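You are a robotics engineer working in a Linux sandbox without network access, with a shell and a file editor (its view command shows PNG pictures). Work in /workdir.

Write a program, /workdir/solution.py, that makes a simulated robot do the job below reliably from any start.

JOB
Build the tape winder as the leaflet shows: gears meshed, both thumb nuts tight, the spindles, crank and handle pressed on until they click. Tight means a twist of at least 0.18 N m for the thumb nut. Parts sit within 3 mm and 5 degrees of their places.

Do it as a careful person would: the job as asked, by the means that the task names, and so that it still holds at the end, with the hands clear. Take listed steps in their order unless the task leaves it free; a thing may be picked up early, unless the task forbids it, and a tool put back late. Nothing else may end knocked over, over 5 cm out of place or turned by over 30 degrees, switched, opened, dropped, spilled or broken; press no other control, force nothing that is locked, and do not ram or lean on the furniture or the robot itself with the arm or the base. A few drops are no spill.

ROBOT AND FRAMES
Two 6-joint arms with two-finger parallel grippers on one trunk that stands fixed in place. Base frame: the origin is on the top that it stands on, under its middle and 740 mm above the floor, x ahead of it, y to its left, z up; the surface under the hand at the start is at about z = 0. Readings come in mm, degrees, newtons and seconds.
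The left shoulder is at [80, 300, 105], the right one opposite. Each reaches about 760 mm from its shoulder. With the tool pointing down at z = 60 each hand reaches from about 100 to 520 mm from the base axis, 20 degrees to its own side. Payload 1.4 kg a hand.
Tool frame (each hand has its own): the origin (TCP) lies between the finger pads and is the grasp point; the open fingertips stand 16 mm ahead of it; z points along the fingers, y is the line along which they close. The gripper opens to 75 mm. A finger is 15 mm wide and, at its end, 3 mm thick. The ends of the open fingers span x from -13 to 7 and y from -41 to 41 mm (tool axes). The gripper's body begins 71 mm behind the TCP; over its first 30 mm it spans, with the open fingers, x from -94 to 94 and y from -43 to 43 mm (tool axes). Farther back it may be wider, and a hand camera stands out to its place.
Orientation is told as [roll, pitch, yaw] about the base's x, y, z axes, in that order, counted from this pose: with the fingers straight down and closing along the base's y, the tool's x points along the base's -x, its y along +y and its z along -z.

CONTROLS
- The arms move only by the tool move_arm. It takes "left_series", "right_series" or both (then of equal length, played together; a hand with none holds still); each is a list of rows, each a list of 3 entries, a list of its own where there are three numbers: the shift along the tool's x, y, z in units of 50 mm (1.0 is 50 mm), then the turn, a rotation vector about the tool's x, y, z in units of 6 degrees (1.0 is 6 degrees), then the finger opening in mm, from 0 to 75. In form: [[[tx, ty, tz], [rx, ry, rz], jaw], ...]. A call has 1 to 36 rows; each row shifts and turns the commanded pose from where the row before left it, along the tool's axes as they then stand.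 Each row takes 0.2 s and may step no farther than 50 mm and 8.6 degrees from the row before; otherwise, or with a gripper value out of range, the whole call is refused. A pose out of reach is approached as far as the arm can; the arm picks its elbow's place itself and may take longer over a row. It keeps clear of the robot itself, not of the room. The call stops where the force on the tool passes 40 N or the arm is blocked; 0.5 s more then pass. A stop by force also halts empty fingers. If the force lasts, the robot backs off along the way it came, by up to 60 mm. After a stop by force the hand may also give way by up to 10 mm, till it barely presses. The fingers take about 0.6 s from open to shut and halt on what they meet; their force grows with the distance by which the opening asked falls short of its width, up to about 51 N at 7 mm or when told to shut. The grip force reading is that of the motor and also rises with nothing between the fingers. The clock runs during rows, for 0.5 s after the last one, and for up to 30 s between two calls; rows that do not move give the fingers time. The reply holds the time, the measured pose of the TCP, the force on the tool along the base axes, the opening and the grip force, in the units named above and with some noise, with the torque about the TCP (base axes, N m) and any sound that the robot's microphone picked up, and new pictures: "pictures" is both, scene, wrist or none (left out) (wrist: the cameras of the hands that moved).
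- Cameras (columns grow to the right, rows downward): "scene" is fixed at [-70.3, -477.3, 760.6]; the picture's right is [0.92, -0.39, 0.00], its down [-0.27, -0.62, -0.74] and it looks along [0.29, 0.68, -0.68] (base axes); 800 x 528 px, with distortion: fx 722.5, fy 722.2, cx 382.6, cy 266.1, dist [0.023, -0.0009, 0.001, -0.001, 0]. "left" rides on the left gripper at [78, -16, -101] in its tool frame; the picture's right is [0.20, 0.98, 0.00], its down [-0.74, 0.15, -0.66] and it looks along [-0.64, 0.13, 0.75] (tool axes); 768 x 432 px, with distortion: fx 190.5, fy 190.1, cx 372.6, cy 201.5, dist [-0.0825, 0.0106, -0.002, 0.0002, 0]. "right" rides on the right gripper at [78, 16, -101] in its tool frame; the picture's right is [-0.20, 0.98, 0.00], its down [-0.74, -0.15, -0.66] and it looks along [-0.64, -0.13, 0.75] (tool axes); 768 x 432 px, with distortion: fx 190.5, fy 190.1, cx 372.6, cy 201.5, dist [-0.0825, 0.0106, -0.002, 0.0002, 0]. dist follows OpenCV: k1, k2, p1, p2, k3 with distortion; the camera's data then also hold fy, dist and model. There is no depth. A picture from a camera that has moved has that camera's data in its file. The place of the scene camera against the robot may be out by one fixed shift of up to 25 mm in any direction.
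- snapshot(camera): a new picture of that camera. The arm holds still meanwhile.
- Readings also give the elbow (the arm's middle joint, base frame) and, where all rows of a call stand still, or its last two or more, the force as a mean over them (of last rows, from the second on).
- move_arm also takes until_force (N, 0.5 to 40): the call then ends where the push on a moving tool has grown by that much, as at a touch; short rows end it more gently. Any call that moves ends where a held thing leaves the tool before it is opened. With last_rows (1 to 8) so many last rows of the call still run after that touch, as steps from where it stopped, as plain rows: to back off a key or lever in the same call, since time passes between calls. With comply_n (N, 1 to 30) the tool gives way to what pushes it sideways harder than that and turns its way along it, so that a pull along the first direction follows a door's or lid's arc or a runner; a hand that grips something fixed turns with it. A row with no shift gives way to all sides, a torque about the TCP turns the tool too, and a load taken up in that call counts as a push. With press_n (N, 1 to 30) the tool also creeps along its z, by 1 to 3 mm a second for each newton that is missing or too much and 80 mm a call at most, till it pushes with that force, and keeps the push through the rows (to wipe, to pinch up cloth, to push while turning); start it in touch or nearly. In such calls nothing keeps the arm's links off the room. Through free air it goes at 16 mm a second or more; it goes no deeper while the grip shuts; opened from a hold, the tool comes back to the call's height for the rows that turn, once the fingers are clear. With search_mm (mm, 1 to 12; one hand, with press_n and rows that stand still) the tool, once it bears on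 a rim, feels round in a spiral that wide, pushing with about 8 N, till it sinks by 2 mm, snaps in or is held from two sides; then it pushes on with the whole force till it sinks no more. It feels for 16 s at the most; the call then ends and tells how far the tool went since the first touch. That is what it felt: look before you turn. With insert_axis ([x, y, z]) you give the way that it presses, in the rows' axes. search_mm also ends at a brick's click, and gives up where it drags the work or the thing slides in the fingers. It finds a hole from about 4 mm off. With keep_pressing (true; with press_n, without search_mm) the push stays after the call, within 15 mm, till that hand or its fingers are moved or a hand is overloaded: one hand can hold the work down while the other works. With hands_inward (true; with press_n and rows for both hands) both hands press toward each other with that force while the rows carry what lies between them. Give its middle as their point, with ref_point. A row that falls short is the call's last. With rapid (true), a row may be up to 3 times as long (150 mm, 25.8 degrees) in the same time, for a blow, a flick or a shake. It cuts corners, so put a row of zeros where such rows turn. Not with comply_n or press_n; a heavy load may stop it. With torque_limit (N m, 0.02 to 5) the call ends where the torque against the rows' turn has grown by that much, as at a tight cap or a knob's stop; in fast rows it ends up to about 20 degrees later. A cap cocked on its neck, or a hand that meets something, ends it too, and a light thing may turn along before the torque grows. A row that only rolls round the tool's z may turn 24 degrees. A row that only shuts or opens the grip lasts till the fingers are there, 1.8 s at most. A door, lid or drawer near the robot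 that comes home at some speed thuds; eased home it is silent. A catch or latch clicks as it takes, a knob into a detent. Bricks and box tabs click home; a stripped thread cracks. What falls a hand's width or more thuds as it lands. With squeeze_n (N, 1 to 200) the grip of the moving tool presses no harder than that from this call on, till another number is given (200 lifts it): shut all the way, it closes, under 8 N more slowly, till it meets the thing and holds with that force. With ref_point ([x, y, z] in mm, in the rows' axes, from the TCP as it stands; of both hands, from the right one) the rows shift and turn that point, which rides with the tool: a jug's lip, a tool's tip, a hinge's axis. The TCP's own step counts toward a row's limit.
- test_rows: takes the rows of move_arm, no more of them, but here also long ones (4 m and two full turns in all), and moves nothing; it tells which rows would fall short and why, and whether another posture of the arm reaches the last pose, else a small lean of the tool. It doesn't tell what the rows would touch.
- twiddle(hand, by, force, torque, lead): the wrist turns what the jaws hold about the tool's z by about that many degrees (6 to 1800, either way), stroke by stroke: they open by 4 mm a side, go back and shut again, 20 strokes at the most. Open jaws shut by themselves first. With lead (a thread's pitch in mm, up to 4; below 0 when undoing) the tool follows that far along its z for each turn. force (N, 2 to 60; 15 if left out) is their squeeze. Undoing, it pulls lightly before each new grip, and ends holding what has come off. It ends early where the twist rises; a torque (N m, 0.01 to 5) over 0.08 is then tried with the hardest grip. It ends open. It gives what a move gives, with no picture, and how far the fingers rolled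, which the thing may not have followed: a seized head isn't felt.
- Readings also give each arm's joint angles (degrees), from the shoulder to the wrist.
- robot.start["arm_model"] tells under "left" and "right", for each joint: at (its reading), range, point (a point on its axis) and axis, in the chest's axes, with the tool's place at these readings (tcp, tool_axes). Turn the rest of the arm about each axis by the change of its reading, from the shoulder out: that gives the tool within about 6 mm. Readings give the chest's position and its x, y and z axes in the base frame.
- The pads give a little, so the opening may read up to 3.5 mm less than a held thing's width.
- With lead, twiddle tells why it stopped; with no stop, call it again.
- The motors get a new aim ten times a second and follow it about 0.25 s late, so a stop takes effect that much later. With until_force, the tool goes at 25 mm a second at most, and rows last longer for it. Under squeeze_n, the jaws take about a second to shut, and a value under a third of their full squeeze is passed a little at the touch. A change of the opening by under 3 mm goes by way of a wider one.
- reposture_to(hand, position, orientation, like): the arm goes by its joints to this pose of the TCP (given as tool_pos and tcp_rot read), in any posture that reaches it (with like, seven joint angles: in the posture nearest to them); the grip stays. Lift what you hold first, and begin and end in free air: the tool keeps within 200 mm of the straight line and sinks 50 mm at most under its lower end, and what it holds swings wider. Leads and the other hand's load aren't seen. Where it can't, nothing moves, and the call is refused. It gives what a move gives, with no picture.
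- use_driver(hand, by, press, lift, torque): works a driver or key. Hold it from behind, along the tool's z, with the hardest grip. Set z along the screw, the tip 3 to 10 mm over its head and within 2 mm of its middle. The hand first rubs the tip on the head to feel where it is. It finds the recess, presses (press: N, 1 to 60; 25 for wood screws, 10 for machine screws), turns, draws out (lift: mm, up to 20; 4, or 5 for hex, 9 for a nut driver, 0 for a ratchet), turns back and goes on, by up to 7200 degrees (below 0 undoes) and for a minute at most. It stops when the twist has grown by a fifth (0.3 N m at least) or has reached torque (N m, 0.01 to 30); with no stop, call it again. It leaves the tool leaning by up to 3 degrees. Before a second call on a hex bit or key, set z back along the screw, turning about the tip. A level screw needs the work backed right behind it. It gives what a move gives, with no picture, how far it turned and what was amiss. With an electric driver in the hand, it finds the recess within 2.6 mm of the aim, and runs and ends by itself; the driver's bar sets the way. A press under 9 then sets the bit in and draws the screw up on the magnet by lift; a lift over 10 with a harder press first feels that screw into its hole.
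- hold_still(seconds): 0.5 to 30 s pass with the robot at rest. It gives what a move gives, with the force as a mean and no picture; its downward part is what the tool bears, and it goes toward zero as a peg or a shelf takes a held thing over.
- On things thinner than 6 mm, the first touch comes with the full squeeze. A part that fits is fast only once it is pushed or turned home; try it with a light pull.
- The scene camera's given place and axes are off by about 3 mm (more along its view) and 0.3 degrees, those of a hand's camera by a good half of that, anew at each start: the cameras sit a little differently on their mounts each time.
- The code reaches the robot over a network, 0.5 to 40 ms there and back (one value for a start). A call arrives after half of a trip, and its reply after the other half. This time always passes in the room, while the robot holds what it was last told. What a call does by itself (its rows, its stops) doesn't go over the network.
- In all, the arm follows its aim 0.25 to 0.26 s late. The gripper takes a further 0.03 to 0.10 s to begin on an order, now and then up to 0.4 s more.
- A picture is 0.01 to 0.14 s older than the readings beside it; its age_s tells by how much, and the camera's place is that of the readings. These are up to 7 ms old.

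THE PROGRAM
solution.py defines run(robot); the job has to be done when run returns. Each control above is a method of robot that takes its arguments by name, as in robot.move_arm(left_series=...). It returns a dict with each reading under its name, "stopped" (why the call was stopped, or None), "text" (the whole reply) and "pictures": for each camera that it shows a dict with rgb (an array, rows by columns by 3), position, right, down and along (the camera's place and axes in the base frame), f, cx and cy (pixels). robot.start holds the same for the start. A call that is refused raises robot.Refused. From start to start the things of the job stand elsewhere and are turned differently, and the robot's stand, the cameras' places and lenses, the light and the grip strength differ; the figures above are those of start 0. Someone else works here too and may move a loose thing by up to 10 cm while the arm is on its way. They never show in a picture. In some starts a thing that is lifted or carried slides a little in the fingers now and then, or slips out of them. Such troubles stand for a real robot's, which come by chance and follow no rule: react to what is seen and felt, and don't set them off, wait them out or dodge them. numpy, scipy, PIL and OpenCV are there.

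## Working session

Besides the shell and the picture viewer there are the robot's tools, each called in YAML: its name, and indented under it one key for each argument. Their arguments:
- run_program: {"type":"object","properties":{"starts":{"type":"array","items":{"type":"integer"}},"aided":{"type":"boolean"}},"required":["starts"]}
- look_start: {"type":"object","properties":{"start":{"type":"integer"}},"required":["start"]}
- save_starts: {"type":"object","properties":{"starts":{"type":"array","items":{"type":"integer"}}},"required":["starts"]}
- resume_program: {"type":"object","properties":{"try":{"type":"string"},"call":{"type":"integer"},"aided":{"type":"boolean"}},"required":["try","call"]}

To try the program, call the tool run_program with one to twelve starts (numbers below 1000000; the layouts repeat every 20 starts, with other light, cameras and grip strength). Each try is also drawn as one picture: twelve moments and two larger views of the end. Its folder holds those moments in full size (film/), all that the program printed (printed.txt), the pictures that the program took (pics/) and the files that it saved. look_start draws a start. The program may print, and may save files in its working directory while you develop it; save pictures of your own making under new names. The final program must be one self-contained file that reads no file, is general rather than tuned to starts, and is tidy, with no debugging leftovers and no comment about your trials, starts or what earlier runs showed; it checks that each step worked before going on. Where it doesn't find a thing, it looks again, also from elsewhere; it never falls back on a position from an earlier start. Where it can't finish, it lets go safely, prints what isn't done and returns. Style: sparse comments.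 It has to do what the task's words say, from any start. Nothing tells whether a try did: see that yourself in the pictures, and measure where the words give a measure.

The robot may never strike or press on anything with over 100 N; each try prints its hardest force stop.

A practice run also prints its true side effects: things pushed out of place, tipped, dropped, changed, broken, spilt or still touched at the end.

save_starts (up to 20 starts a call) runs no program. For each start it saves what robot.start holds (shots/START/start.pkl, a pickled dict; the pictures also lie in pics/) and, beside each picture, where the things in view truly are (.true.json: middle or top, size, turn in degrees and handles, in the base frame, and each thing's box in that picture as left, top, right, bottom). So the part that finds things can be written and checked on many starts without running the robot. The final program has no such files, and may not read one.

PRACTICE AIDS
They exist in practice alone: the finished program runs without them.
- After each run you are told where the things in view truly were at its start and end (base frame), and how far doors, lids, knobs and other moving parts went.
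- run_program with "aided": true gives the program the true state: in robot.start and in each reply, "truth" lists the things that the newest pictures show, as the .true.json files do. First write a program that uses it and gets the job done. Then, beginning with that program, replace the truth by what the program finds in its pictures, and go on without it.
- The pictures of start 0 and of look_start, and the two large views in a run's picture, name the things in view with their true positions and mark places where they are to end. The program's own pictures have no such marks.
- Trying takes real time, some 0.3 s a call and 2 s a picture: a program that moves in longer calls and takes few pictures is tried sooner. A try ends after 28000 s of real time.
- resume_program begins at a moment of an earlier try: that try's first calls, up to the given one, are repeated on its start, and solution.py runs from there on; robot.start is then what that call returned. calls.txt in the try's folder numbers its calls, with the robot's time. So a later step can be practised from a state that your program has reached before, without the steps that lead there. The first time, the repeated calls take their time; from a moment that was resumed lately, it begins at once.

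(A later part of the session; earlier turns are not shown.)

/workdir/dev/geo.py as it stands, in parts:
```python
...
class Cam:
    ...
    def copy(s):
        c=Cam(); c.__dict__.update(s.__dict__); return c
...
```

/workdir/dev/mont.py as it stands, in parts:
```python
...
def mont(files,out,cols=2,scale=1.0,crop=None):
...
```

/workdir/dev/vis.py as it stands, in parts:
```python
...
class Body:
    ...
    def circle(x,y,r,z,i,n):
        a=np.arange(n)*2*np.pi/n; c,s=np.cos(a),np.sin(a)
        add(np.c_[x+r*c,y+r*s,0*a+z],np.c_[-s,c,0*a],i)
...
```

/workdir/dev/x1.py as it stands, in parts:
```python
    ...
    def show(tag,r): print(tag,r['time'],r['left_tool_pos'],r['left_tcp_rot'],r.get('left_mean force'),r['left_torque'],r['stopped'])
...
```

View /tmp/m.png

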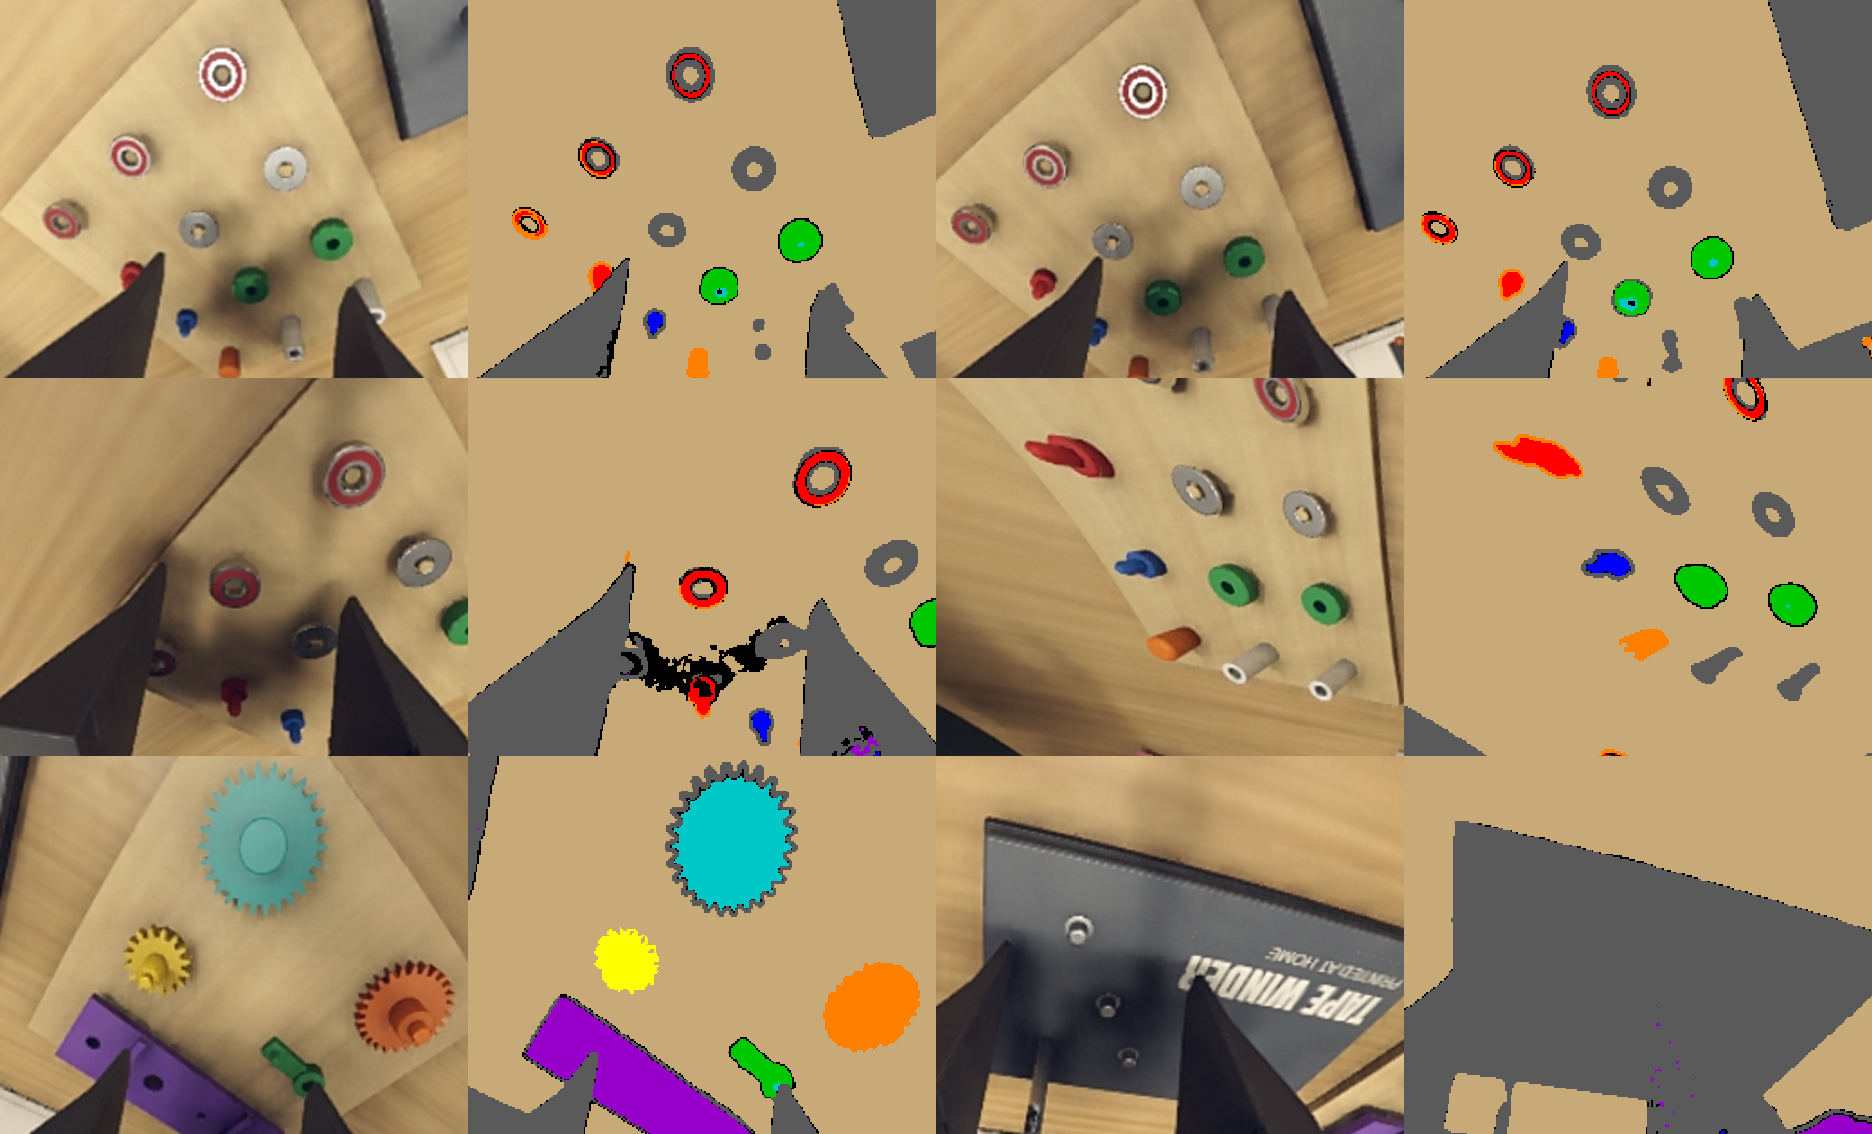

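```bash
mkdir -p /workdir/src; cd /workdir; cat > src/a_geo.py <<'E'
"""Builds the tape winder with the left arm, guided by its wrist camera.

A Kalman filter fits edge models of the parts to every picture and, along with their poses, learns
how the arm truly stands against its readings. Lengths are in mm.
"""
import cv2
import numpy as np
from scipy.spatial.transform import Rotation

DEG = np.pi / 180
DOWN = np.diag([-1., 1., -1.])
UP = np.array([0., 0., 1.])
norm = np.linalg.norm


class Trouble(Exception):
    pass


def spin(v):
    return cv2.Rodrigues(np.asarray(v, float))[0]


def pose(p=(0, 0, 0), R=np.eye(3)):
    T = np.eye(4)
    T[:3, :3], T[:3, 3] = R, p
    return T


def upright(p, yaw=0.):
    return pose(p, spin(UP * yaw))


def tool_pose(p, yaw=0., lean=0.):
    return pose(p, spin(UP * yaw) @ spin([0, -lean, 0]) @ DOWN)


def at(T, points):
    return np.asarray(points, float) @ T[:3, :3].T + T[:3, 3]


def inv(T):
    return pose(-T[:3, :3].T @ T[:3, 3], T[:3, :3].T)


def nudged(T, step):
    return pose(T[:3, 3] + step[:3], spin(step[3:]) @ T[:3, :3])


def raised(T, height):
    return pose(T[:3, 3] + UP * height, T[:3, :3])


def between(A, B):
    return np.r_[B[:3, 3] - A[:3, 3], Rotation.from_matrix(B[:3, :3] @ A[:3, :3].T).as_rotvec()]


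def heading(T):
    return np.arctan2(-T[0, 1], T[1, 1])


def wrap(angle, period=2 * np.pi):
    return (angle + period / 2) % period - period / 2


def frame(position, axes):
    u, _, vt = np.linalg.svd(np.array(axes, float).T)
    return pose(position, u @ vt)


def lever(point):
    """Carries a twist about the origin over to the point."""
    M = np.eye(6)
    M[:3, 3:] = np.cross(np.eye(3), point).T
    return M


def spread(shift, turn):
    return np.r_[np.broadcast_to(shift, 3), np.broadcast_to(turn, 3) * DEG].astype(float)
E
cat > src/b_parts.py <<'E'


# ---------------------------------------------------------------- the kit

ANY, WOOD, GREY, RED, ORANGE, YELLOW, GREEN, TEAL, BLUE, PURPLE, OTHER = range(-1, 10)
COARSE, FINE, TEETH = 1, 2, 4


class Solid:
    """An upright cylinder, gear or (with two sizes) box."""

    def __init__(self, colour, size, z0, z1, x=0., y=0., teeth=0, edges=COARSE | FINE):
        self.colour, self.size, self.z0, self.z1, self.x, self.y = colour, size, z0, z1, x, y
        self.teeth, self.edges, self.round = teeth, edges, np.isscalar(size)

    def rim(self):
        """Points round the solid, with their tangents."""
        if self.round:
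            count = max(12, int(self.size * 2.4))
            a = np.arange(count) * 2 * np.pi / count
            return np.c_[np.cos(a), np.sin(a)] * self.size + [self.x, self.y], np.c_[-np.sin(a), np.cos(a)]
        corners = np.array([(1, 1), (-1, 1), (-1, -1), (1, -1)]) * self.size + [self.x, self.y]
        points, tangents = [], []
        for a, b in zip(corners, np.roll(corners, -1, 0)):
            count = max(1, int(norm(b - a) / 3.5))
            points += [a + (b - a) * (i + .5) / count for i in range(count)]
            tangents += [(b - a) / norm(b - a)] * count
        return np.array(points), np.array(tangents)

    def outline(self, eye):
        """Rows of point, tangent and use for every edge that may show from the eye."""
        p, t = self.rim()
        flat = self.z1 - self.z0 < .2
        ones = np.ones(len(p))
        rows = [np.c_[p, ones * z, t, ones * 0, ones * self.edges] for z in ([self.z1] if flat else [self.z0, self.z1])]
        if self.round and not flat:
            dx, dy = eye[0] - self.x, eye[1] - self.y
            side = np.arccos(min(1, self.size / (np.hypot(dx, dy) + 1e-6)))
            count = int(np.clip((self.z1 - self.z0) / 2.5, 1, 12))
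            for a in np.arctan2(dy, dx) + np.array([-side, side]):
                x, y = self.x + self.size * np.cos(a), self.y + self.size * np.sin(a)
                rows.append([(x, y, z, 0, 0, 1, self.edges)
                             for z in self.z0 + (self.z1 - self.z0) * (np.arange(count) + .5) / count])
        for side in (-1, 1) if self.teeth else ():
            r = self.teeth
            a = np.arange(r) * 2 * np.pi / r + side * 1.24 / r
            rows.append(np.c_[r * np.cos(a), r * np.sin(a), 0 * a + self.z1,
                              np.cos(a - side * .35), np.sin(a - side * .35), 0 * a, 0 * a + TEETH])
        return np.vstack(rows)

    def hit(self, eye, rays):
        """Distance along each ray to the solid (inf where it misses), and whether it meets a flat end."""
        z = np.sort((np.array([[self.z0], [self.z1]]) - eye[2]) / rays[:, 2], 0)
        o, d = eye[:2] - [self.x, self.y], rays[:, :2]
        if self.round:
            a, b = (d * d).sum(1), d @ o
            root = b * b - a * (o @ o - self.size ** 2)
            half = np.sqrt(np.maximum(root, 0))
            near, far = (-b - half) / a, np.where(root > 0, (half - b) / a, -1)
        else:
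            lo, hi = (-np.array(self.size) - o) / d, (np.array(self.size) - o) / d
            near, far = np.minimum(lo, hi).max(1), np.maximum(lo, hi).min(1)
        enter = np.maximum(near, z[0])
        return np.where((enter < np.minimum(far, z[1])) & (enter > 0), enter, np.inf), z[0] > near


def spot(radius, z, x=0., y=0., colour=ANY):
    return Solid(colour, radius, z - .1, z + .01 + .1 / radius, x, y)


def gear(colour, teeth, z0, z1):
    return Solid(colour, teeth + .8, z0, z1, teeth=teeth, edges=COARSE)


class Kind:
    """A sort of part: its solids, the height it is laid out at, and where the fingertips hold it."""

    def __init__(self, name, colour, solids, rest=9., width=0., tips=0., turns=False):
        self.name, self.colour, self.solids, self.rest = name, colour, solids, rest
        self.width, self.tips, self.turns = width, tips, turns
        self.teeth = solids[0].teeth
        self.points = np.vstack([np.c_[p, np.full(len(p), z)] for s in solids for p in [s.rim()[0]]
                                 for z in np.linspace(s.z0, s.z1, 2 + int((s.z1 - s.z0) / 5))])
        self.height = max(s.z1 for s in solids)
        self.middle = (self.points.min(0) + self.points.max(0)) / 2
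        self.radius = norm(self.points - self.middle, axis=1).max() + 1


STUDS = [(30.2, -21.25), (-6.7, -42.5), (-43.6, -63.75)]
RODS = [(30.3, -68.), (30.3, 68.)]
PLATE, ROD_TOP, CRANK_ARM, PEG = 16., 74.6, 30.2, 21.2

BASE = Kind("base", GREY, [Solid(GREY, (72.9, 102.6), 4, PLATE), Solid(GREY, (74.8, 103.4), 0, 4)]
            + [Solid(GREY, r, PLATE, z, *p) for p in STUDS for r, z in ((5.8, 16.7), (3.3, 23.2))]
            + [Solid(GREY, 3.85, PLATE, ROD_TOP, *p) for p in RODS], rest=0., turns=True)
BEARING = Kind("bearing", RED, [Solid(ANY, 10.8, 0, 7), spot(9.2, 7, colour=RED), spot(6.1, 7)],
               rest=15., width=22, tips=1.)
SPINDLE_GEAR = Kind("spindle gear", YELLOW, [gear(YELLOW, 16, 12, 20.4), Solid(YELLOW, 13.5, 0, 12),
                                             Solid(YELLOW, 5.95, 20.4, 40.7), Solid(YELLOW, 2.9, 40.7, 46)],
                    width=12, tips=23.)
CRANK_GEAR = Kind("crank gear", ORANGE, [gear(ORANGE, 26, 0, 10.4), Solid(ORANGE, 10, 10.4, 28.5),
                                         Solid(ORANGE, 4.95, 28.5, 38)], width=20, tips=13.)
DOUBLE_GEAR = Kind("double gear", TEAL, [gear(TEAL, 26, 12, 20.1), Solid(TEAL, 16.8, 0, 12, edges=COARSE),
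                                         Solid(TEAL, 9.8, 20.1, 28)], width=20, tips=21.3)
PILLAR = Kind("pillar", GREY, [Solid(GREY, 8, 0, 34), spot(4.2, 34)], width=16, tips=16.)
DECK = Kind("deck", PURPLE, [Solid(PURPLE, (27, 84), 0, 8.1), Solid(PURPLE, 3, 8.1, 13, 0, PEG), spot(7.1, 8.1, 0, -21.3)]
            + [Solid(PURPLE, (27, 2.55), 8.1, 16, 0, y) for y in (-45.1, 45.1)]
            + [spot(4.55, 8.1, 0, y) for y in (-68.1, 68.1)], rest=18., width=54, tips=-1., turns=True)
WASHER = Kind("washer", GREY, [Solid(GREY, 11.95, 0, 2), spot(4.2, 2)], rest=18., width=24, tips=-2.)
NUT = Kind("thumb nut", GREEN, [Solid(GREEN, 12.8, 3.8, 14), Solid(GREEN, 8, 0, 3.8, edges=0), spot(4.2, 14)],
           width=26, tips=4.)
IDLER, DRIVE = (Kind(name, colour, [Solid(colour, 7.95, 0, 8.2), Solid(colour, 3.97, 8.2, 21)], width=8, tips=9.5)
                for name, colour in (("idler spindle", BLUE), ("drive spindle", RED)))
CRANK = Kind("crank", GREEN, [Solid(GREEN, 11.1, 0, 13), spot(5, 13), Solid(GREEN, (6.8, 18.6), 0, 8.4, 0, -18.6),
                              Solid(GREEN, 3.7, 8.4, 16.5, 0, -CRANK_ARM)], width=22, tips=2., turns=True)
HANDLE = Kind("handle", ORANGE, [Solid(ORANGE, 9.15, 0, 23.8)], width=18, tips=8.)
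KIT = [BASE, DECK, SPINDLE_GEAR, CRANK_GEAR, DOUBLE_GEAR, CRANK, *[BEARING] * 3, *[NUT] * 2, *[WASHER] * 2,
       *[PILLAR] * 2, IDLER, DRIVE, HANDLE]

# One finger in tool axes, y counted from its pad: the line that shows against the table, and its bulk.
FINGER_LINE = np.array([(7, 17.5, -35), (7, 7, -10), (7, 3, 15.5), (7, 0, 16), (-5.5, 0, 16), (-17, 0, 2), (-25, 0, -10)])
FINGER_BULK = np.array([[(7, 0, 16), (7, 3, 16), (-5.5, 0, 16), (-17, 0, 2), (7, 7, -10), (7, 0, -10), (-25, 0, -10)],
                        [(7, 7, -10), (7, 0, -10), (-25, 0, -10), (7, 26, -55), (7, 26, -65), (7, 0, -65), (-45, 0, -45)]])
TIP = 16.
E
cat > src/c_view.py <<'E'


# ---------------------------------------------------------------- pictures

def colour_map(rgb):
    """Labels each pixel with a colour of the kit, taking the wood in view as the white balance."""
    x = rgb[:260:3, ::3].reshape(-1, 3) + 1.
    warm, cool = np.log(x[:, 0] / x[:, 1]), np.log(x[:, 2] / x[:, 1])
    woody = (x[:, 1] > 60) & (x[:, 0] < 254) & (warm > 0) & (warm < .45) & (cool < -.15) & (cool > -.8)
    usual = np.array([205., 172., 118.])
    gain = usual / np.median(x[woody], 0) if woody.sum() > 200 else 1.
    balanced = (cv2.GaussianBlur(rgb.astype("f4"), (0, 0), .7) * gain).astype("f4")
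    h, s, v = cv2.split(cv2.cvtColor(balanced, cv2.COLOR_RGB2HSV))
    labels = np.full(h.shape, OTHER, "u1")
    labels[(h > 24) & (h < 52)] = WOOD
    labels[(s < .31) | ((h > 170) & (h < 260) & (s < .42))] = GREY
    for colour, lo, hi, least in ((RED, 325, 365, .4), (ORANGE, 5, 24, .4), (ORANGE, 5, 28, .62), (YELLOW, 38, 62, .6),
                                  (GREEN, 85, 155, .3), (TEAL, 155, 198, .25), (BLUE, 205, 245, .5), (PURPLE, 252, 305, .3)):
        labels[((h - lo) % 360 < hi - lo) & (s > least) & (v > 22)] = colour
    return labels


def sample(image, uv, mode=cv2.INTER_LINEAR):
    uv = uv.astype("f4")
    if uv.ndim == 2:
        return cv2.remap(image, uv[:, None, 0], uv[:, None, 1], mode)[:, 0]
    return cv2.remap(image, uv[..., 0], uv[..., 1], mode)


class View:
    """A wrist picture; `T` is the camera's present best pose."""

    def __init__(self, picture, q, width, mount):
        self.rgb, self.q, self.width = picture["rgb"], q, width
        self.K = np.array([[picture["f"], 0, picture["cx"]], [0, picture["fy"], picture["cy"]], [0, 0, 1]])
        self.dist = np.array(picture["dist"], float)
        self.light = cv2.GaussianBlur(self.rgb.astype("f4") ** 2 / 255, (0, 0), .6)
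        self.labels = colour_map(self.rgb)
        self.T = mount
        free = np.zeros(self.labels.shape, "u1")
        free[1:262, 1:-1] = 1
        for side in (-1, 1):
            for piece in FINGER_BULK:
                corners = self.project((piece + [0, width / 2, 0]) * [1, side, 1])
                cv2.fillConvexPoly(free, cv2.convexHull(np.round(corners).astype("i4")), 0)
        self.free = cv2.distanceTransform(free, cv2.DIST_L2, 3)

    @property
    def eye(self):
        return self.T[:3, 3]

    def project(self, points):
        Q = (points - self.eye) @ self.T[:3, :3]
        x, y = (Q[:, :2] / np.maximum(Q[:, 2:], 1e-3)).T
        r = np.minimum(x * x + y * y, 9)
        k1, k2, p1, p2, k3 = self.dist
        g = 1 + r * (k1 + r * (k2 + r * k3))
        uv = np.c_[x * g + 2 * p1 * x * y + p2 * (r + 2 * x * x), y * g + p1 * (r + 2 * y * y) + 2 * p2 * x * y]
        return np.clip(uv * self.K.diagonal()[:2] + self.K[:2, 2], -5000, 5000)

    def rays(self, uv):
        xy = cv2.undistortPointsIter(np.asarray(uv, float).reshape(-1, 1, 2), self.K, self.dist, None, None, (1, 14, 0))
        d = np.c_[xy[:, 0], np.ones(len(xy))] @ self.T[:3, :3].T
        return d / norm(d, axis=1)[:, None]

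    def on_level(self, uv, z):
        d = self.rays(uv)
        return self.eye + d * ((z - self.eye[2]) / np.minimum(d[:, 2:], -.05))

    def cast(self, uv, placed):
        """What each pixel should show: a code for body, solid and face (-1 for none), its distance and its colour."""
        rays = self.rays(uv)
        code, depth, colour = np.full(len(rays), -1), np.full(len(rays), 1e4), np.full(len(rays), WOOD)
        for body, T in placed.items():
            to = at(T, body.kind.middle) - self.eye
            near = np.flatnonzero(to @ to - (rays @ to) ** 2 < body.kind.radius ** 2)
            if not len(near):
                continue
            eye, local = at(inv(T), self.eye), rays[near] @ T[:3, :3] + 1e-12
            for i, solid in enumerate(body.kind.solids):
                distance, end = solid.hit(eye, local)
                first = distance < depth[near]
                k = near[first]
                code[k], depth[k], colour[k] = body.index * 64 + i * 2 + end[first], distance[first], solid.colour
        return code, depth, colour

    def across(self, points, tangents):
        """Pixels of edge points, their normals in the picture, and which of them can be measured at all."""
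        uv = self.project(points)
        t = self.project(points + tangents * .05) - uv
        length = norm(t, axis=1)
        Q = (points - self.eye) @ self.T[:3, :3]
        usable = (Q[:, 2] > 20) & (norm(Q[:, :2], axis=1) < 1.9 * Q[:, 2]) & (length > .01)
        return uv, t[:, ::-1] * [-1, 1] / (length[:, None] + 1e-12), usable

    def colour_step(self, uv, normal, colour, reach, masked=True):
        """Offset along each normal to where the colour ends."""
        s = np.arange(-reach - 3, reach + 3.01)
        line = uv[:, None] + s[:, None] * normal[:, None]
        inside = np.where(sample(self.labels, line, cv2.INTER_NEAREST) == colour[:, None], 1., -1.)
        if masked:
            inside *= sample(self.free, line) > 1
        total = np.cumsum(np.c_[np.zeros(len(uv)), inside], 1)
        score, s = (2 * total[:, 3:-3] - total[:, :-6] - total[:, 6:]) / 6, s[2:-3] + .5
        best = (score - .3 * np.abs(s) / reach).argmax(1)
        return s[best], (score[np.arange(len(uv)), best] > .6) * 1.

    def light_step(self, uv, normal, reach, masked=True):
        """Offset along each normal to the nearest clear edge, and a weight for it."""
        s = np.arange(-reach - 1, reach + 1.01, .25)
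        line = uv[:, None] + s[:, None] * normal[:, None]
        along = normal[:, None, ::-1] * [-.6, .6]
        profile = sum(sample(self.light, line + k * along) for k in (-1, 0, 1)) / 3
        slope = norm(profile[:, 4:] - profile[:, :-4], axis=2) / np.sqrt((profile.mean((1, 2)) + 4) / 64)[:, None]
        s = s[3:-3]
        a, b, c = slope[:, :-2], slope[:, 1:-1], slope[:, 2:]
        peaks = np.where((b >= a) & (b > c), b, 0)
        if masked:
            peaks *= sample(self.free, line[:, 3:-3]) > 2.5
        best = np.arange(len(uv)), (peaks * np.exp(-.5 * (s / (reach + .5)) ** 2)).argmax(1)
        a, b, c, strength = a[best], b[best], c[best], peaks[best]
        offset = s[best[1]] + .25 * np.clip(.5 * (a - c) / np.minimum(a - 2 * b + c, -1e-6), -.5, .5)
        return offset, np.minimum(strength / 15, 1) * (strength > 3)

    def edges(self, body, placed, use, reach):
        """The body's clean visible edges: points in its own frame, where the picture has them, normals, weights."""
        T = placed[body]
        parts = [s.outline(at(inv(T), self.eye)) for s in body.kind.solids]
        rows, solid = np.vstack(parts), np.repeat(np.arange(len(parts)), [len(p) for p in parts])
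        points, uses = at(T, rows[:, :3]), rows[:, 6].astype(int)
        uv, normal, keep = self.across(points, rows[:, 3:6] @ T[:3, :3].T)
        keep &= (uses & use > 0) & (sample(self.free, uv) > 3.5)
        if use != COARSE and body.kind is not BASE:
            keep &= (points[:, 2] > 10.5) | (rows[:, 2] > .1)
        if not keep.any():
            return None
        rows, solid, points, uses, uv, normal = (a[keep] for a in (rows, solid, points, uses, uv, normal))
        probes = uv[:, None] + np.array([-1.6, -.25, .25, 1.6])[:, None] * normal[:, None]
        code, depth, colour = (a.reshape(-1, 4) for a in self.cast(probes.reshape(-1, 2), placed))
        gap = depth[:, 1:3] - norm(points - self.eye, axis=1)[:, None]
        own = (code[:, 1:3] // 2 == (body.index * 32 + solid)[:, None]).any(1)
        keep = own & (gap.max(1) > -1.2) & (gap.min(1) > -6) & (code[:, 0] == code[:, 1]) & (code[:, 2] == code[:, 3])
        keep &= (code[:, 1] != code[:, 2]) | (uses == TEETH)
        if body.kind is BASE:
            keep &= (solid > 1) | (code[:, 0] // 64 != code[:, 3] // 64)
        left, right = np.maximum(colour[:, 0], WOOD), np.maximum(colour[:, 3], WOOD)
        if use == COARSE:
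            keep &= left != right
            normal = normal * np.where(left > right, 1, -1)[:, None]
        if not keep.any():
            return None
        uv, normal = uv[keep], normal[keep]
        if use == COARSE:
            offset, weight = self.colour_step(uv, normal, np.maximum(left, right)[keep], reach)
        else:
            offset, weight = self.light_step(uv, normal, reach)
        return rows[keep, :3], uv + offset[:, None] * normal, normal, weight

    def finger_edges(self, tool, use, reach):
        """The same for the wide open fingers, where they show against wood."""
        found = []
        for side in (-1, 1):
            line = (FINGER_LINE + [0, 37.5, 0]) * [1, side, 1]
            local, tangents = np.hstack([[a + (b - a) * t, (b - a) / norm(b - a)] for i in (0, 1, 3, 4, 5)
                                         for a, b in [line[i:i + 2]] for t in np.linspace(.2, .8, int(norm(b - a) / 3))]
                                        ).reshape(2, -1, 3)
            uv, normal, _ = self.across(at(tool, local), tangents @ tool[:3, :3].T)
            normal *= side
            if use == COARSE:
                offset, weight = self.colour_step(uv, normal, np.full(len(uv), GREY), 6, False)
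            else:
                offset, weight = self.light_step(uv, normal, reach, False)
            uv = uv + offset[:, None] * normal
            found.append((local, uv, normal, weight * (sample(self.labels, uv + 3 * normal, cv2.INTER_NEAREST) == WOOD)))
        return tuple(np.concatenate(a) for a in zip(*found))

    def window(self, kind, T, margin=0, count=500):
        """A grid of unhidden pixels round where a part would show."""
        uv = self.project(at(T, kind.points))
        lo, hi = np.maximum(uv.min(0) - margin, 0), np.minimum(uv.max(0) + margin, [767, 262])
        if (hi <= lo).any() or (at(T, kind.middle) - self.eye) @ self.T[:3, 2] < 10:
            return np.zeros((0, 2))
        step = max(1., np.sqrt(np.prod(hi - lo) / count))
        grid = np.mgrid[lo[0]:hi[0]:step, lo[1]:hi[1]:step].reshape(2, -1).T
        return grid[sample(self.free, grid) > 2]

    def support(self, body, placed):
        """The share of the body's visible pixels that have its colour, or None if too little of it is in sight."""
        grid = self.window(body.kind, placed[body])
        if len(grid) < 20:
            return None
        code, _, colour = self.cast(grid, placed)
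        own = (code // 64 == body.index) & (colour == body.kind.colour)
        if own.sum() < 20:
            return None
        return np.mean(sample(self.labels, grid[own], cv2.INTER_NEAREST) == body.kind.colour)

    def tooth_turn(self, body, placed):
        """The turn that brings a gear's model teeth onto those in the picture, or None if they don't show."""
        T, teeth = placed[body], body.kind.teeth
        a = np.arange(teeth * 10) * 2 * np.pi / (teeth * 10)
        rim, disc = (at(T, np.c_[r * np.cos(a), r * np.sin(a), 0 * a + body.kind.solids[0].z1])
                     for r in (teeth, teeth - 4.5))
        uv = self.project(rim)
        fine = norm(np.roll(uv, 10, 0) - uv, axis=1) > 4
        clear = fine & (self.cast(uv, placed)[0] == body.index * 64 + 1) & (sample(self.free, uv) > 3)
        if clear.sum() < 50:
            return None
        gap = norm(np.sqrt(sample(self.light, uv)) - np.sqrt(sample(self.light, self.project(disc))), axis=1)
        gap = (gap - sum(np.roll(gap, k) for k in range(-5, 5)) / 10)[clear]
        wave = -(gap * np.exp(1j * teeth * a[clear])).sum()
        return np.angle(wave) / teeth if abs(wave) > .4 * np.abs(gap).sum() else None
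E
cat > src/d_arm.py <<'E'


# ---------------------------------------------------------------- the arm

class Arm:
    """The left arm as its motors see it. `aim` follows the commanded pose and `read` the measured one."""
    JOINTS = [0, 1, 3, 4, 5, 6]
    LAG = np.array([.25, .7, .6, .35, .45, .5]) * DEG

    def __init__(self, robot):
        self.robot, start = robot, robot.start
        model, chest = start["arm_model"]["left"], np.array(start["chest position"])
        self.zero = np.radians(model["at"])[self.JOINTS]
        self.limits = np.radians(model["range"])[self.JOINTS].T + np.array([[3], [-3]]) * DEG
        self.pivots = np.array(model["point"])[self.JOINTS] + chest
        self.axes = np.array([a / norm(a) for a in np.array(model["axis"])[self.JOINTS]])
        self.home = frame(model["tcp"] + chest, model["tool_axes"])
        self.take(start)
        self.aim, self.jaw = self.read, 75.

    def chain(self, q):
        """Tool pose, and the joints' pivots and axes."""
        T, pivots, axes = np.eye(4), [], []
        for pivot, axis, angle in zip(self.pivots, self.axes, q - self.zero):
            pivots.append(at(T, pivot))
            axes.append(T[:3, :3] @ axis)
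            R = spin(axis * angle)
            T = T @ pose(pivot - R @ pivot, R)
        return T @ self.home, np.array(pivots), np.array(axes)

    def fk(self, q):
        return self.chain(q)[0]

    def ik(self, goal, q=None):
        """Joint angles within their limits; where the pose is out of reach, the tool's turn gives way first."""
        q = np.array(self.q if q is None else q)
        weights = np.array([1, 1, 1, 40, 40, 40])
        for _ in range(60):
            T, pivots, axes = self.chain(q)
            J = np.c_[np.cross(axes, T[:3, 3] - pivots), axes].T * weights[:, None]
            error = between(T, goal) * weights
            free = np.ones(6)
            for _ in range(2):
                A = J * free
                step = np.linalg.solve(A.T @ A + np.eye(6) * 4, A.T @ error)
                free *= ~(((q <= self.limits[0]) & (step < 0)) | ((q >= self.limits[1]) & (step > 0)))
            size = np.abs(step).max()
            q = np.clip(q + step * min(1, .3 / (size + 1e-12)), *self.limits)
            if size < 2e-6:
                break
        return q

    def take(self, reply):
        self.reply, self.width = reply, reply["left_grip_width"]
        turn = Rotation.from_euler("xyz", reply["left_tcp_rot"], degrees=True).as_matrix()
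        self.read = pose(reply["left_tool_pos"], turn @ DOWN)
        self.q = self.ik(self.read, np.radians(reply["left_joint angles"])[self.JOINTS])
        return reply

    def play(self, aims, jaw=None, picture=False, **options):
        """Commands the poses, one to a row."""
        self.jaw = self.jaw if jaw is None else float(np.clip(jaw, 0, 75))
        while aims:
            batch, aims, rows = aims[:36], aims[36:], []
            for aim in batch:
                step = between(np.eye(4), inv(self.aim) @ aim)
                rows.append([list(step[:3] / 50), list(step[3:] / (6 * DEG)), self.jaw])
                self.aim = aim
            reply = self.take(self.robot.move_arm(
                left_series=rows, pictures="wrist" if picture and not aims else "none", **options))
            lag = between(self.read, self.aim)
            if reply["stopped"] or "press_n" in options or norm(lag[:3]) > 20 or norm(lag[3:]) > 4 * DEG:
                self.aim = self.read
            if reply["stopped"]:
                break
        return reply

    def path(self, *goals, pace=30.):
        """Reachable poses along straight lines through the goals."""
        aims, q, start = [], self.q, self.aim
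        for goal in goals:
            step = between(start, goal)
            count = int(max(norm(step[:3]) / pace, norm(step[3:]) / (6 * DEG))) + 1
            for i in range(count):
                q = self.ik(nudged(start, step * (i + 1) / count), q)
                aims += self.line(aims[-1] if aims else self.aim, self.fk(q), pace + 8, 7.5)
            start = goal
        return aims

    @staticmethod
    def line(start, goal, pace=30., turn=6.):
        step = between(start, goal)
        count = int(max(norm(step[:3]) / pace, norm(step[3:]) / (turn * DEG))) + 1
        return [nudged(start, step * (i + 1) / count) for i in range(count)]

    def move(self, *goals, pace=30., still=1, **options):
        aims = self.path(*goals, pace=pace)
        return self.play(aims + aims[-1:] * still, **options)

    def shift(self, vector, pace=10., still=1, **options):
        aims = self.line(self.aim, nudged(self.aim, np.r_[vector, 0, 0, 0]), pace)
        return self.play(aims + aims[-1:] * still, **options)

    def wait(self, rows=1, **options):
        return self.play([self.aim] * rows, **options)
E
cat > src/e_world.py <<'E'


# ---------------------------------------------------------------- what is where

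TOOL = "tool"


class Body:
    """A part. `T` is its pose on its parent: the table (None), the tool or the base."""

    def __init__(self, kind, index):
        self.kind, self.index = kind, index
        self.T, self.parent = None, None
        self.state = slice(24 + 6 * index, 30 + 6 * index)


class World:
    """The filter. Its first 24 states: joint offsets, the stand's height and tilt, sag, the camera's mount, and a
    leftover error that fades as the arm moves on. Six more follow for each body, and for the fingers' outline."""
    ARM = np.r_[[2.5 * DEG] * 6, 5, [.8 * DEG] * 2, [.5 * DEG] * 3, spread(2, .25), spread(.6, .18)]

    def __init__(self, arm):
        self.arm = arm
        self.bodies = [Body(kind, i) for i, kind in enumerate(KIT)]
        self.base, self.fingers = self.bodies[0], Body(None, len(KIT))
        self.fingers.T, self.fingers.parent = np.eye(4), TOOL
        self.given_mount = inv(arm.read) @ self.given_camera(arm.robot.start)
        self.x, self.last = np.zeros(24), arm.read
        self.forget()

    def forget(self):
        self.P = np.diag(np.r_[self.ARM, np.zeros(6 * len(KIT)), spread(.3, .2)] ** 2)
        for body in self.known():
            self.set(body, body.T, self.doubt(body))

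    @staticmethod
    def doubt(body, height=.4):
        return spread((25, 25, height), (.1, .1, 12 if body.kind.turns or body.kind.teeth else 0))

    @staticmethod
    def given_camera(reply):
        picture = reply["pictures"]["left"]
        return frame(picture["position"], [picture[k] for k in ("right", "down", "along")])

    def known(self):
        return [b for b in self.bodies if b.T is not None]

    def set(self, body, T, sigma, parent=None):
        body.T, body.parent = T, parent
        self.P[body.state] = self.P[:, body.state] = 0
        self.loosen(body, sigma)

    def loosen(self, body, sigma):
        self.P[body.state, body.state] += np.diag(np.square(sigma))

    def tool_at(self, q, x):
        _, pivots, _ = self.arm.chain(q)
        out = norm(pivots[:, :2] - pivots[0, :2], axis=1)
        sag = np.r_[0, x[9:12] * (out[4] - out[1:4]) / 250, 0, 0]
        stand = nudged(pose(pivots[0]), np.r_[0, 0, x[6:9], 0]) @ pose(-pivots[0])
        return nudged(stand @ self.arm.fk(q + x[:6] + sag), x[18:24])

    def tool(self):
        return self.tool_at(self.arm.q, self.x)

    def reading_for(self, goal):
        """What the arm will read with the tool truly at the goal."""
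        read, q = goal, self.arm.q
        for _ in range(4):
            q = self.arm.ik(read, q)
            read = goal @ inv(self.tool_at(q, self.x)) @ self.arm.fk(q)
        return read

    def place_of(self, body):
        return body.T if body.parent is None else (self.tool() if body.parent is TOOL else self.base.T) @ body.T

    def view(self):
        """The picture of the last reply."""
        arm = self.arm
        read = self.given_camera(arm.reply) @ inv(self.given_mount)
        view = View(arm.reply["pictures"]["left"], arm.ik(read), arm.width, nudged(self.given_mount, self.x[12:18]))
        view.read = read
        return view

    def advance(self, view):
        step = between(self.last, view.read)
        keep = .95 * np.exp(-norm(step[:3]) / 120 - norm(step[3:]))
        self.last = view.read
        self.x[18:24] *= keep
        self.P[18:24] *= keep
        self.P[:, 18:24] *= keep
        self.P[18:24, 18:24] += np.diag(self.ARM[18:] ** 2) * (1 - keep ** 2)

    def arrange(self, view, d=None):
        """Poses of all known bodies for a change `d` of the states; it sets the view's camera to match."""
        d = np.zeros(len(self.P)) if d is None else d
        x = self.x + d[:24]
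        view.tool = self.tool_at(view.q, x)
        view.T = view.tool @ nudged(self.given_mount, x[12:18])
        placed = {}
        for body in self.known():
            T = nudged(body.T, d[body.state])
            placed[body] = T if body.parent is None else (view.tool if body.parent is TOOL else placed[self.base]) @ T
        return placed

    def twists(self, view, placed):
        """For each body: how the states shift and turn it against the camera, taken about its own origin."""
        size = len(self.P)

        def own(T, parent, states):
            J = np.zeros((6, size))
            J[:, states] = lever(-T[:3, 3]) @ np.kron(np.eye(2), parent[:3, :3])
            return J

        tool, here = np.zeros((6, size)), self.tool_at(view.q, self.x)
        for i in [*range(12), *range(18, 24)]:
            tool[:, i] = lever(-here[:3, 3]) @ between(here, self.tool_at(view.q, self.x + np.eye(24)[i] * 1e-4)) * 1e4
        camera = tool + own(view.T, view.tool, slice(12, 18))
        result = {}
        for body, T in {**placed, self.fingers: view.tool}.items():
            if body.parent is None:
                J = own(T, np.eye(4), body.state)
            elif body.parent is TOOL:
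                J = tool + own(T, view.tool, body.state)
            else:
                J = own(placed[self.base], np.eye(4), self.base.state) + own(T, placed[self.base], body.state)
            result[body] = lever(T[:3, 3]) @ (J - camera)
        return result

    def evidence(self, view, body, T, edges, scale):
        """Information matrix and vector that the edges give on a body's pose, less what model errors could fake."""
        local, uv, normal, weight = edges
        points = at(T, local)
        seen = view.project(points)
        miss = ((uv - seen) * normal).sum(1)
        g = np.stack([((view.project(points + e * .01) - seen) * normal).sum(1) * 100 for e in np.eye(3)], 1)
        J = np.c_[g, np.cross(points - T[:3, 3], g)]
        w = weight / (scale ** 2 + miss ** 2) * np.exp(-(miss / (5 * scale)) ** 2)
        H, b = J.T @ (J * w[:, None]), J.T @ (w * miss)
        radius = body.kind.radius if body.kind else 40
        ray = points.mean(0) - view.eye
        slack = np.diag(np.r_[[norm(ray) / 550] * 3, [.8 / radius] * 3] ** 2) * scale
        slack[:3, :3] += np.outer(ray, ray) * (norm(ray) / 500 / radius) ** 2 * scale
        shrink = np.linalg.inv(np.eye(6) + H @ slack)
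        return shrink @ H, shrink @ b, np.mean((np.abs(miss) < .7) * weight)

    def blur(self, view, J, T):
        """How far off, in pixels, a body may be expected."""
        return np.sqrt(np.trace(J[:3] @ self.P @ J[:3].T)) * view.K[0, 0] / max(norm(T[:3, 3] - view.eye), 100)

    def fit(self, view, bodies, fingers=False):
        """Fits the bodies to the view. Returns the change of the states, its information, and each body's agreement."""
        size = len(self.P)
        d, H = np.zeros(size), np.zeros((size, size))
        placed = self.arrange(view)
        twists = self.twists(view, placed)
        reach = {b: np.clip(2.5 * self.blur(view, twists[b], placed[b]), 3, 14) for b in bodies}
        widest = max(reach.values(), default=3)
        stages = [(COARSE, 1., 3.), (COARSE, .6, 2.)] * int(widest > 5) + [(COARSE, .3, 1.5), (FINE, 2., .8), (FINE, 1.2, .45)]
        agreement, toothed = {}, set()
        for use, span, scale in stages:
            if span == 2.:
                for body in bodies:
                    turn = view.tooth_turn(body, placed) if body.kind.teeth else None
                    if turn is not None:
                        body.T = body.T @ upright((0, 0, 0), turn)
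                        toothed.add(body)
                placed = self.arrange(view, d)
            edges = {b: view.edges(b, placed, use | TEETH * (b in toothed),
                                   max(3, round(reach[b] * span)) if use == COARSE else span) for b in bodies}
            if fingers:
                edges[self.fingers] = view.finger_edges(view.tool @ nudged(self.fingers.T, d[self.fingers.state]), use, span)
            for _ in range(3):
                H, b, agreement = np.zeros((size, size)), np.zeros(size), {}
                poses = {**placed, self.fingers: view.tool @ nudged(self.fingers.T, d[self.fingers.state])}
                for body, found in edges.items():
                    if found is not None and len(found[0]) > 5:
                        own_H, own_b, agreement[body] = self.evidence(view, body, poses[body], found, scale)
                        H += twists[body].T @ own_H @ twists[body]
                        b += twists[body].T @ own_b
                d = self.P @ np.linalg.solve(np.eye(size) + H @ self.P, b + H @ d)
                placed = self.arrange(view, d)
        view.found, view.toothed = edges, toothed  #DBG
        return d, H, agreement

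    def see(self, view, fingers=False):
        """Takes a picture into the filter, leaving out the bodies that it contradicts. Returns each body's support."""
        self.advance(view)
        placed = self.arrange(view)
        bodies = [b for b in placed if len(view.window(b.kind, placed[b])) >= 20]
        for attempt in range(2):
            d, H, view.agreement = self.fit(view, bodies, fingers)
            placed = self.arrange(view, d)
            view.supports = {b: view.support(b, placed) for b in placed}
            sound = [b for b in bodies if view.supports[b] is None or view.supports[b] > .45]
            if len(sound) == len(bodies):
                break
            bodies = sound
        self.x += d[:24]
        for body in self.known() + [self.fingers]:
            body.T = nudged(body.T, d[body.state])
        self.P = np.linalg.solve(np.eye(len(d)) + self.P @ H, self.P)
        self.P = (self.P + self.P.T) / 2
        return view.supports

    def overlap(self, view, body, T, others, blob):
        """Slides a pose over the table till its outline lies on the blob. Returns their overlap and that pose."""
        level, best = at(T, body.kind.middle)[2], (0, T)
        centre = view.on_level(blob.mean(0), level)[0]
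        for _ in range(3):
            grid = view.window(body.kind, T, 6, 900)
            if len(grid) < 20:
                break
            code, _, colour = view.cast(grid, {**others, body: T})
            mine = code // 64 == body.index
            own = mine & (colour == body.kind.colour)
            there = (sample(view.labels, grid, cv2.INTER_NEAREST) == body.kind.colour) & (own | (code < 0) | (~mine & (colour != body.kind.colour)))
            if own.sum() < 10:
                break
            area = own.sum() * max(1., norm(grid[1:] - grid[:-1], axis=1).min()) ** 2
            score = (own & there).sum() / (own | there).sum() * min(1, 1.3 * area / len(blob))
            best = max(best, (score, T), key=lambda pair: pair[0])
            T = nudged(T, np.r_[centre - view.on_level(grid[own].mean(0), level)[0], 0, 0, 0])
        return best

    def blobs(self, view, colour, placed):
        """Patches of the colour on the table that no known body accounts for."""
        count, labels, stats, _ = cv2.connectedComponentsWithStats(((view.labels == colour) & (view.free > 2)).astype("u1"))
        for i in np.flatnonzero(stats[1:, 4] >= 25) + 1:
            x, y, w, h = stats[i, :4]
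            blob = np.argwhere(labels[y:y + h, x:x + w] == i)[:, ::-1] + [x, y]
            some = blob[::1 + len(blob) // 200]
            code, _, expected = view.cast(some, placed)
            if np.mean((code >= 0) & ((expected == colour) | (expected == ANY))) < .3 and view.rays(blob.mean(0))[0, 2] < -.4:
                yield blob

    def guesses(self, view, body, blob):
        kind = body.kind
        points = view.on_level(blob[::1 + len(blob) // 200], kind.rest + kind.middle[2] * (kind is not BASE))
        yaws = [0.]
        if kind.turns:
            long = np.linalg.eigh(np.cov(points[:, :2].T))[1][:, 1]
            yaws = np.arctan2(-long[0], long[1]) + np.array([0, 180, -12, 12, 168, 192]) * DEG
        for yaw in yaws:
            T = upright((0, 0, kind.rest), yaw)
            T[:2, 3] = points.mean(0)[:2] - at(T, kind.middle)[:2]
            yield T

    def discover(self, view, wanted):
        """Looks in the view for those of the bodies that have no known place. Returns the ones that it found."""
        found = []
        for colour in dict.fromkeys(b.kind.colour for b in wanted):
            while True:
                placed = self.arrange(view)
                kinds = {b.kind: b for b in wanted[::-1] if b.T is None and b.kind.colour == colour}
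                options = []
                for blob in self.blobs(view, colour, placed) if kinds else ():
                    rivals = {**{k: Body(k, 99) for k in KIT if k.colour == colour}, **kinds}
                    tries = [(*self.overlap(view, body, T, placed, blob), body) for body in rivals.values()
                             if .15 < self.bulk(view, body.kind, blob) < 3 for T in self.guesses(view, body, blob)]
                    options += sorted(tries, key=lambda t: t[0])[-1:]
                options = sorted((t for t in options if t[0] > .5 and t[2] in wanted), key=lambda t: -t[0])
                before = len(found)
                for score, T, body in options:
                    body = next((b for b in wanted if b.kind is body.kind and b.T is None), None)
                    if body and self.confirm(view, body, T):
                        found.append(body)
                        dbg("found", body.kind.name, round(score, 2), body.T[:3, 3], heading(body.T) / DEG, view.merit)  #DBG
                if len(found) == before:
                    break
        return found

    @staticmethod
    def bulk(view, kind, blob):
        """A blob's area against that of the part's outline, were it standing there."""
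        centre = view.on_level(blob.mean(0), kind.rest + kind.middle[2] * (kind is not BASE))[0]
        hull = cv2.convexHull(view.project(kind.points - kind.middle + centre).astype("f4"))
        return len(blob) / (cv2.contourArea(hull) + 1)

    def confirm(self, view, body, T):
        """Adopts the pose, or its reverse, if the body's edges bear it out."""
        results = []
        for turn in (0, np.pi) if body.kind.turns else (0,):
            about = pose(body.kind.middle)
            self.set(body, T @ about @ upright((0, 0, 0), turn) @ inv(about), self.doubt(body))
            d, _, agreement = self.fit(view, [body])
            placed = self.arrange(view, d)
            if (view.support(body, placed) or 0) > .6 and body in agreement:
                camera = view.T
                self.arrange(view)
                flat = view.T @ inv(camera) @ placed[body]
                results.append((agreement[body], upright([*flat[:2, 3], T[2, 3]], heading(flat))))
        view.merit = [round(r[0], 2) for r in results]  #DBG
        merit, T = max(results, key=lambda r: r[0], default=(0, None))
        self.set(body, T if merit > .2 else None, self.doubt(body))
        return body.T is not None
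E
cat > dev/build.py <<'E'
import glob,sys,re
def source(debug=True):
    s=''.join(open(f).read() for f in sorted(glob.glob('/workdir/src/*.py')))
    if not debug: s=''.join(l for l in s.splitlines(True) if '#DBG' not in l)
    return s
def load():
    import types,numpy as np
    open('/workdir/dev/main.py','w').write(source())
    m=types.ModuleType('main'); m.__file__='/workdir/dev/main.py'; sys.modules['main']=m
    np.set_printoptions(precision=2,suppress=True,linewidth=200)
    m.dbg=lambda *a: print(*[round(float(x),2) if isinstance(x,(float,np.floating)) else x for x in a])
    exec(compile(source(),'/workdir/dev/main.py','exec'),m.__dict__); return m
if __name__=='__main__': open('/workdir/solution.py','w').write(source(False))
E
cat > dev/show.py <<'E'
import cv2,numpy as np
def overlay(M,W,v,crop=(0,0,768,270),k=2):
    x0,y0,x1,y1=crop
    o=cv2.resize(v.rgb[y0:y1,x0:x1,::-1],None,fx=k,fy=k,interpolation=cv2.INTER_CUBIC).copy()
    f=lambda u:tuple(int(a) for a in np.round(((u-[x0,y0]+.5)*k-.5)*16))
    placed=W.arrange(v); placed[W.fingers]=v.tool@W.fingers.T
    for b,e in getattr(v,'found',{}).items():
        if e is None or b not in placed: continue
        for u,w,wt in zip(e[1],v.project(M.at(placed[b],e[0])),e[3]):
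            if wt>0: cv2.line(o,f(u),f(w),(0,0,255),1,cv2.LINE_AA,4)
            cv2.circle(o,f(w),10,(255,255,0) if wt>0 else (255,0,255),-1,cv2.LINE_AA,4)
    return o
E
cat > dev/t1.py <<'E'
import sys,pickle,time; sys.path.insert(0,'/workdir/dev')
import build; M=build.load(); from main import *; from show import overlay; from mont import mont
class R: pass
L=pickle.load(open(f'/workdir/runs/{sys.argv[1]}/log.pkl','rb')); r=R(); r.start=L[0]
A=Arm(r); W=World(A); ims=[]; V=[]
def rep(i,v):
    ms=np.concatenate([np.abs(((e[1]-v.project(at(W.arrange(v)[b],e[0])))*e[2]).sum(1))[e[3]>0] for b,e in v.found.items() if e is not None and b.kind])
    print(i,'res',np.median(ms).round(2),'nu',W.x[18:21],W.x[21:24]/DEG,' '.join(f'{b.kind.name[:4]}{s:.1f}/{v.agreement.get(b,0):.1f}' for b,s in v.supports.items() if s is not None and (s<.7 or v.agreement.get(b,1)<.3)))
t=time.time()
for i in (1,19,5,9,38,11):
    A.take(L[i]); v=W.view(); V.append(v)
    if W.known(): W.see(v,True)
    else: W.advance(v)
    if W.discover(v,[b for b in W.bodies if b.T is None]): W.see(v,True)
    rep(i,v); ims.append(overlay(M,W,v,k=1.2))
print(time.time()-t,[b.kind.name for b in W.bodies if b.T is None])
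W.forget()
for v in V: W.see(v,True); rep(0,v)
print(W.x[:6]/DEG,W.x[6],W.x[7:12]/DEG,W.x[12:15],W.x[15:18]/DEG,W.fingers.T[:3,3])
mont(ims,'/tmp/m.png',2)
if len(sys.argv)>2:
  for i in range(2,50):
    A.take(L[i]); v=W.view(); W.see(v); rep(i,v)
  print(W.x[:6]/DEG,W.x[6],W.x[7:12]/DEG,W.x[12:15],W.x[15:18]/DEG,W.fingers.T[:3,3],time.time()-t)
E
python3 dev/t1.py 004_start4
```

```text
found base 0.97 [252.54 193.88   0.  ] -5.85 [np.float32(0.63), np.float32(0.91)]
found washer 0.94 [293.85  20.2   18.  ] 0.43 [np.float32(0.78)]
found washer 0.94 [295.06 -38.95  18.  ] 0.05 [np.float32(0.86)]
found pillar 0.72 [402.08 -34.71   9.  ] 0.49 [np.float32(0.83)]
found pillar 0.69 [399.15  26.81   9.  ] 0.38 [np.float32(0.98)]
found deck 0.78 [352.48 474.01  18.  ] 4.54 [np.float32(0.65), np.float32(0.71)]
found spindle gear 0.68 [286.24 399.92   9.  ] 2.69 [np.float32(0.83)]
found crank gear 0.89 [204.26 521.8    9.  ] -2.94 [np.float32(0.92)]
found handle 0.62 [403.99 -94.72   9.  ] 0.32 [np.float32(0.78)]
found double gear 0.86 [214.53 402.83   9.  ] -2.28 [np.float32(0.74)]
found thumb nut 0.8 [349.44 -38.19   9.  ] 0.29 [np.float32(0.94)]
found crank 0.79 [276.59 525.27   9.  ] 7.08 [np.float32(0.84), np.float32(0.33)]
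found thumb nut 0.79 [347.84  22.27   9.  ] 0.37 [np.float32(0.98)]
1 res 0.16 nu [-0.05  0.   -0.04] [ 0.   -0.03  0.  ] hand0.7/0.8
found bearing 0.87 [ 309.3  -100.35   15.  ] -0.0 [np.float32(0.5)]
19 res 0.26 nu [ 0.12 -0.25 -0.19] [-0.09  0.02  0.03] bear0.6/1.0
5 res 0.19 nu [-0.36 -0.26 -0.04] [-0.03  0.02  0.03] pill0.7/1.0Traceback (most recent call last):
  File "/workdir/dev/t1.py", line 15, in <module>
    rep(i,v); ims.append(overlay(M,W,v,k=1.2))
    ~~~^^^^^
  File "/workdir/dev/t1.py", line 7, in rep
    ms=np.concatenate([np.abs(((e[1]-v.project(at(W.arrange(v)[b],e[0])))*e[2]).sum(1))[e[3]>0] for b,e in v.found.items() if e is not None and b.kind])
ValueError: need at least one array to concatenate
```

```bash
cd /workdir; sed -i 's/    ms=np.concatenate(\[/    ms=np.concatenate([[9]]+[/' dev/t1.py; python3 dev/t1.py 004_start4 2>&1 | tail -n +14
```

```text
1 res 0.16 nu [-0.05  0.   -0.04] [ 0.   -0.03  0.  ] hand0.7/0.8
found bearing 0.87 [ 309.3  -100.35   15.  ] -0.0 [np.float32(0.5)]
19 res 0.26 nu [ 0.12 -0.25 -0.19] [-0.09  0.02  0.03] bear0.6/1.0
5 res 0.19 nu [-0.36 -0.26 -0.04] [-0.03  0.02  0.03] pill0.7/1.0
9 res 9.0 nu [-0.42  0.17  0.11] [-0.    0.12 -0.05] spin0.6/0.9
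Traceback (most recent call last):
  File "/workdir/dev/t1.py", line 15, in <module>
    rep(i,v); ims.append(overlay(M,W,v,k=1.2))
    ~~~^^^^^
  File "/workdir/dev/t1.py", line 7, in rep
    ms=np.concatenate([[9]]+[np.abs(((e[1]-v.project(at(W.arrange(v)[b],e[0])))*e[2]).sum(1))[e[3]>0] for b,e in v.found.items() if e is not None and b.kind])
                                                        ~~~~~~~~~~~~^^^
KeyError: <main.Body object at 0x7f734d1999d0>
```

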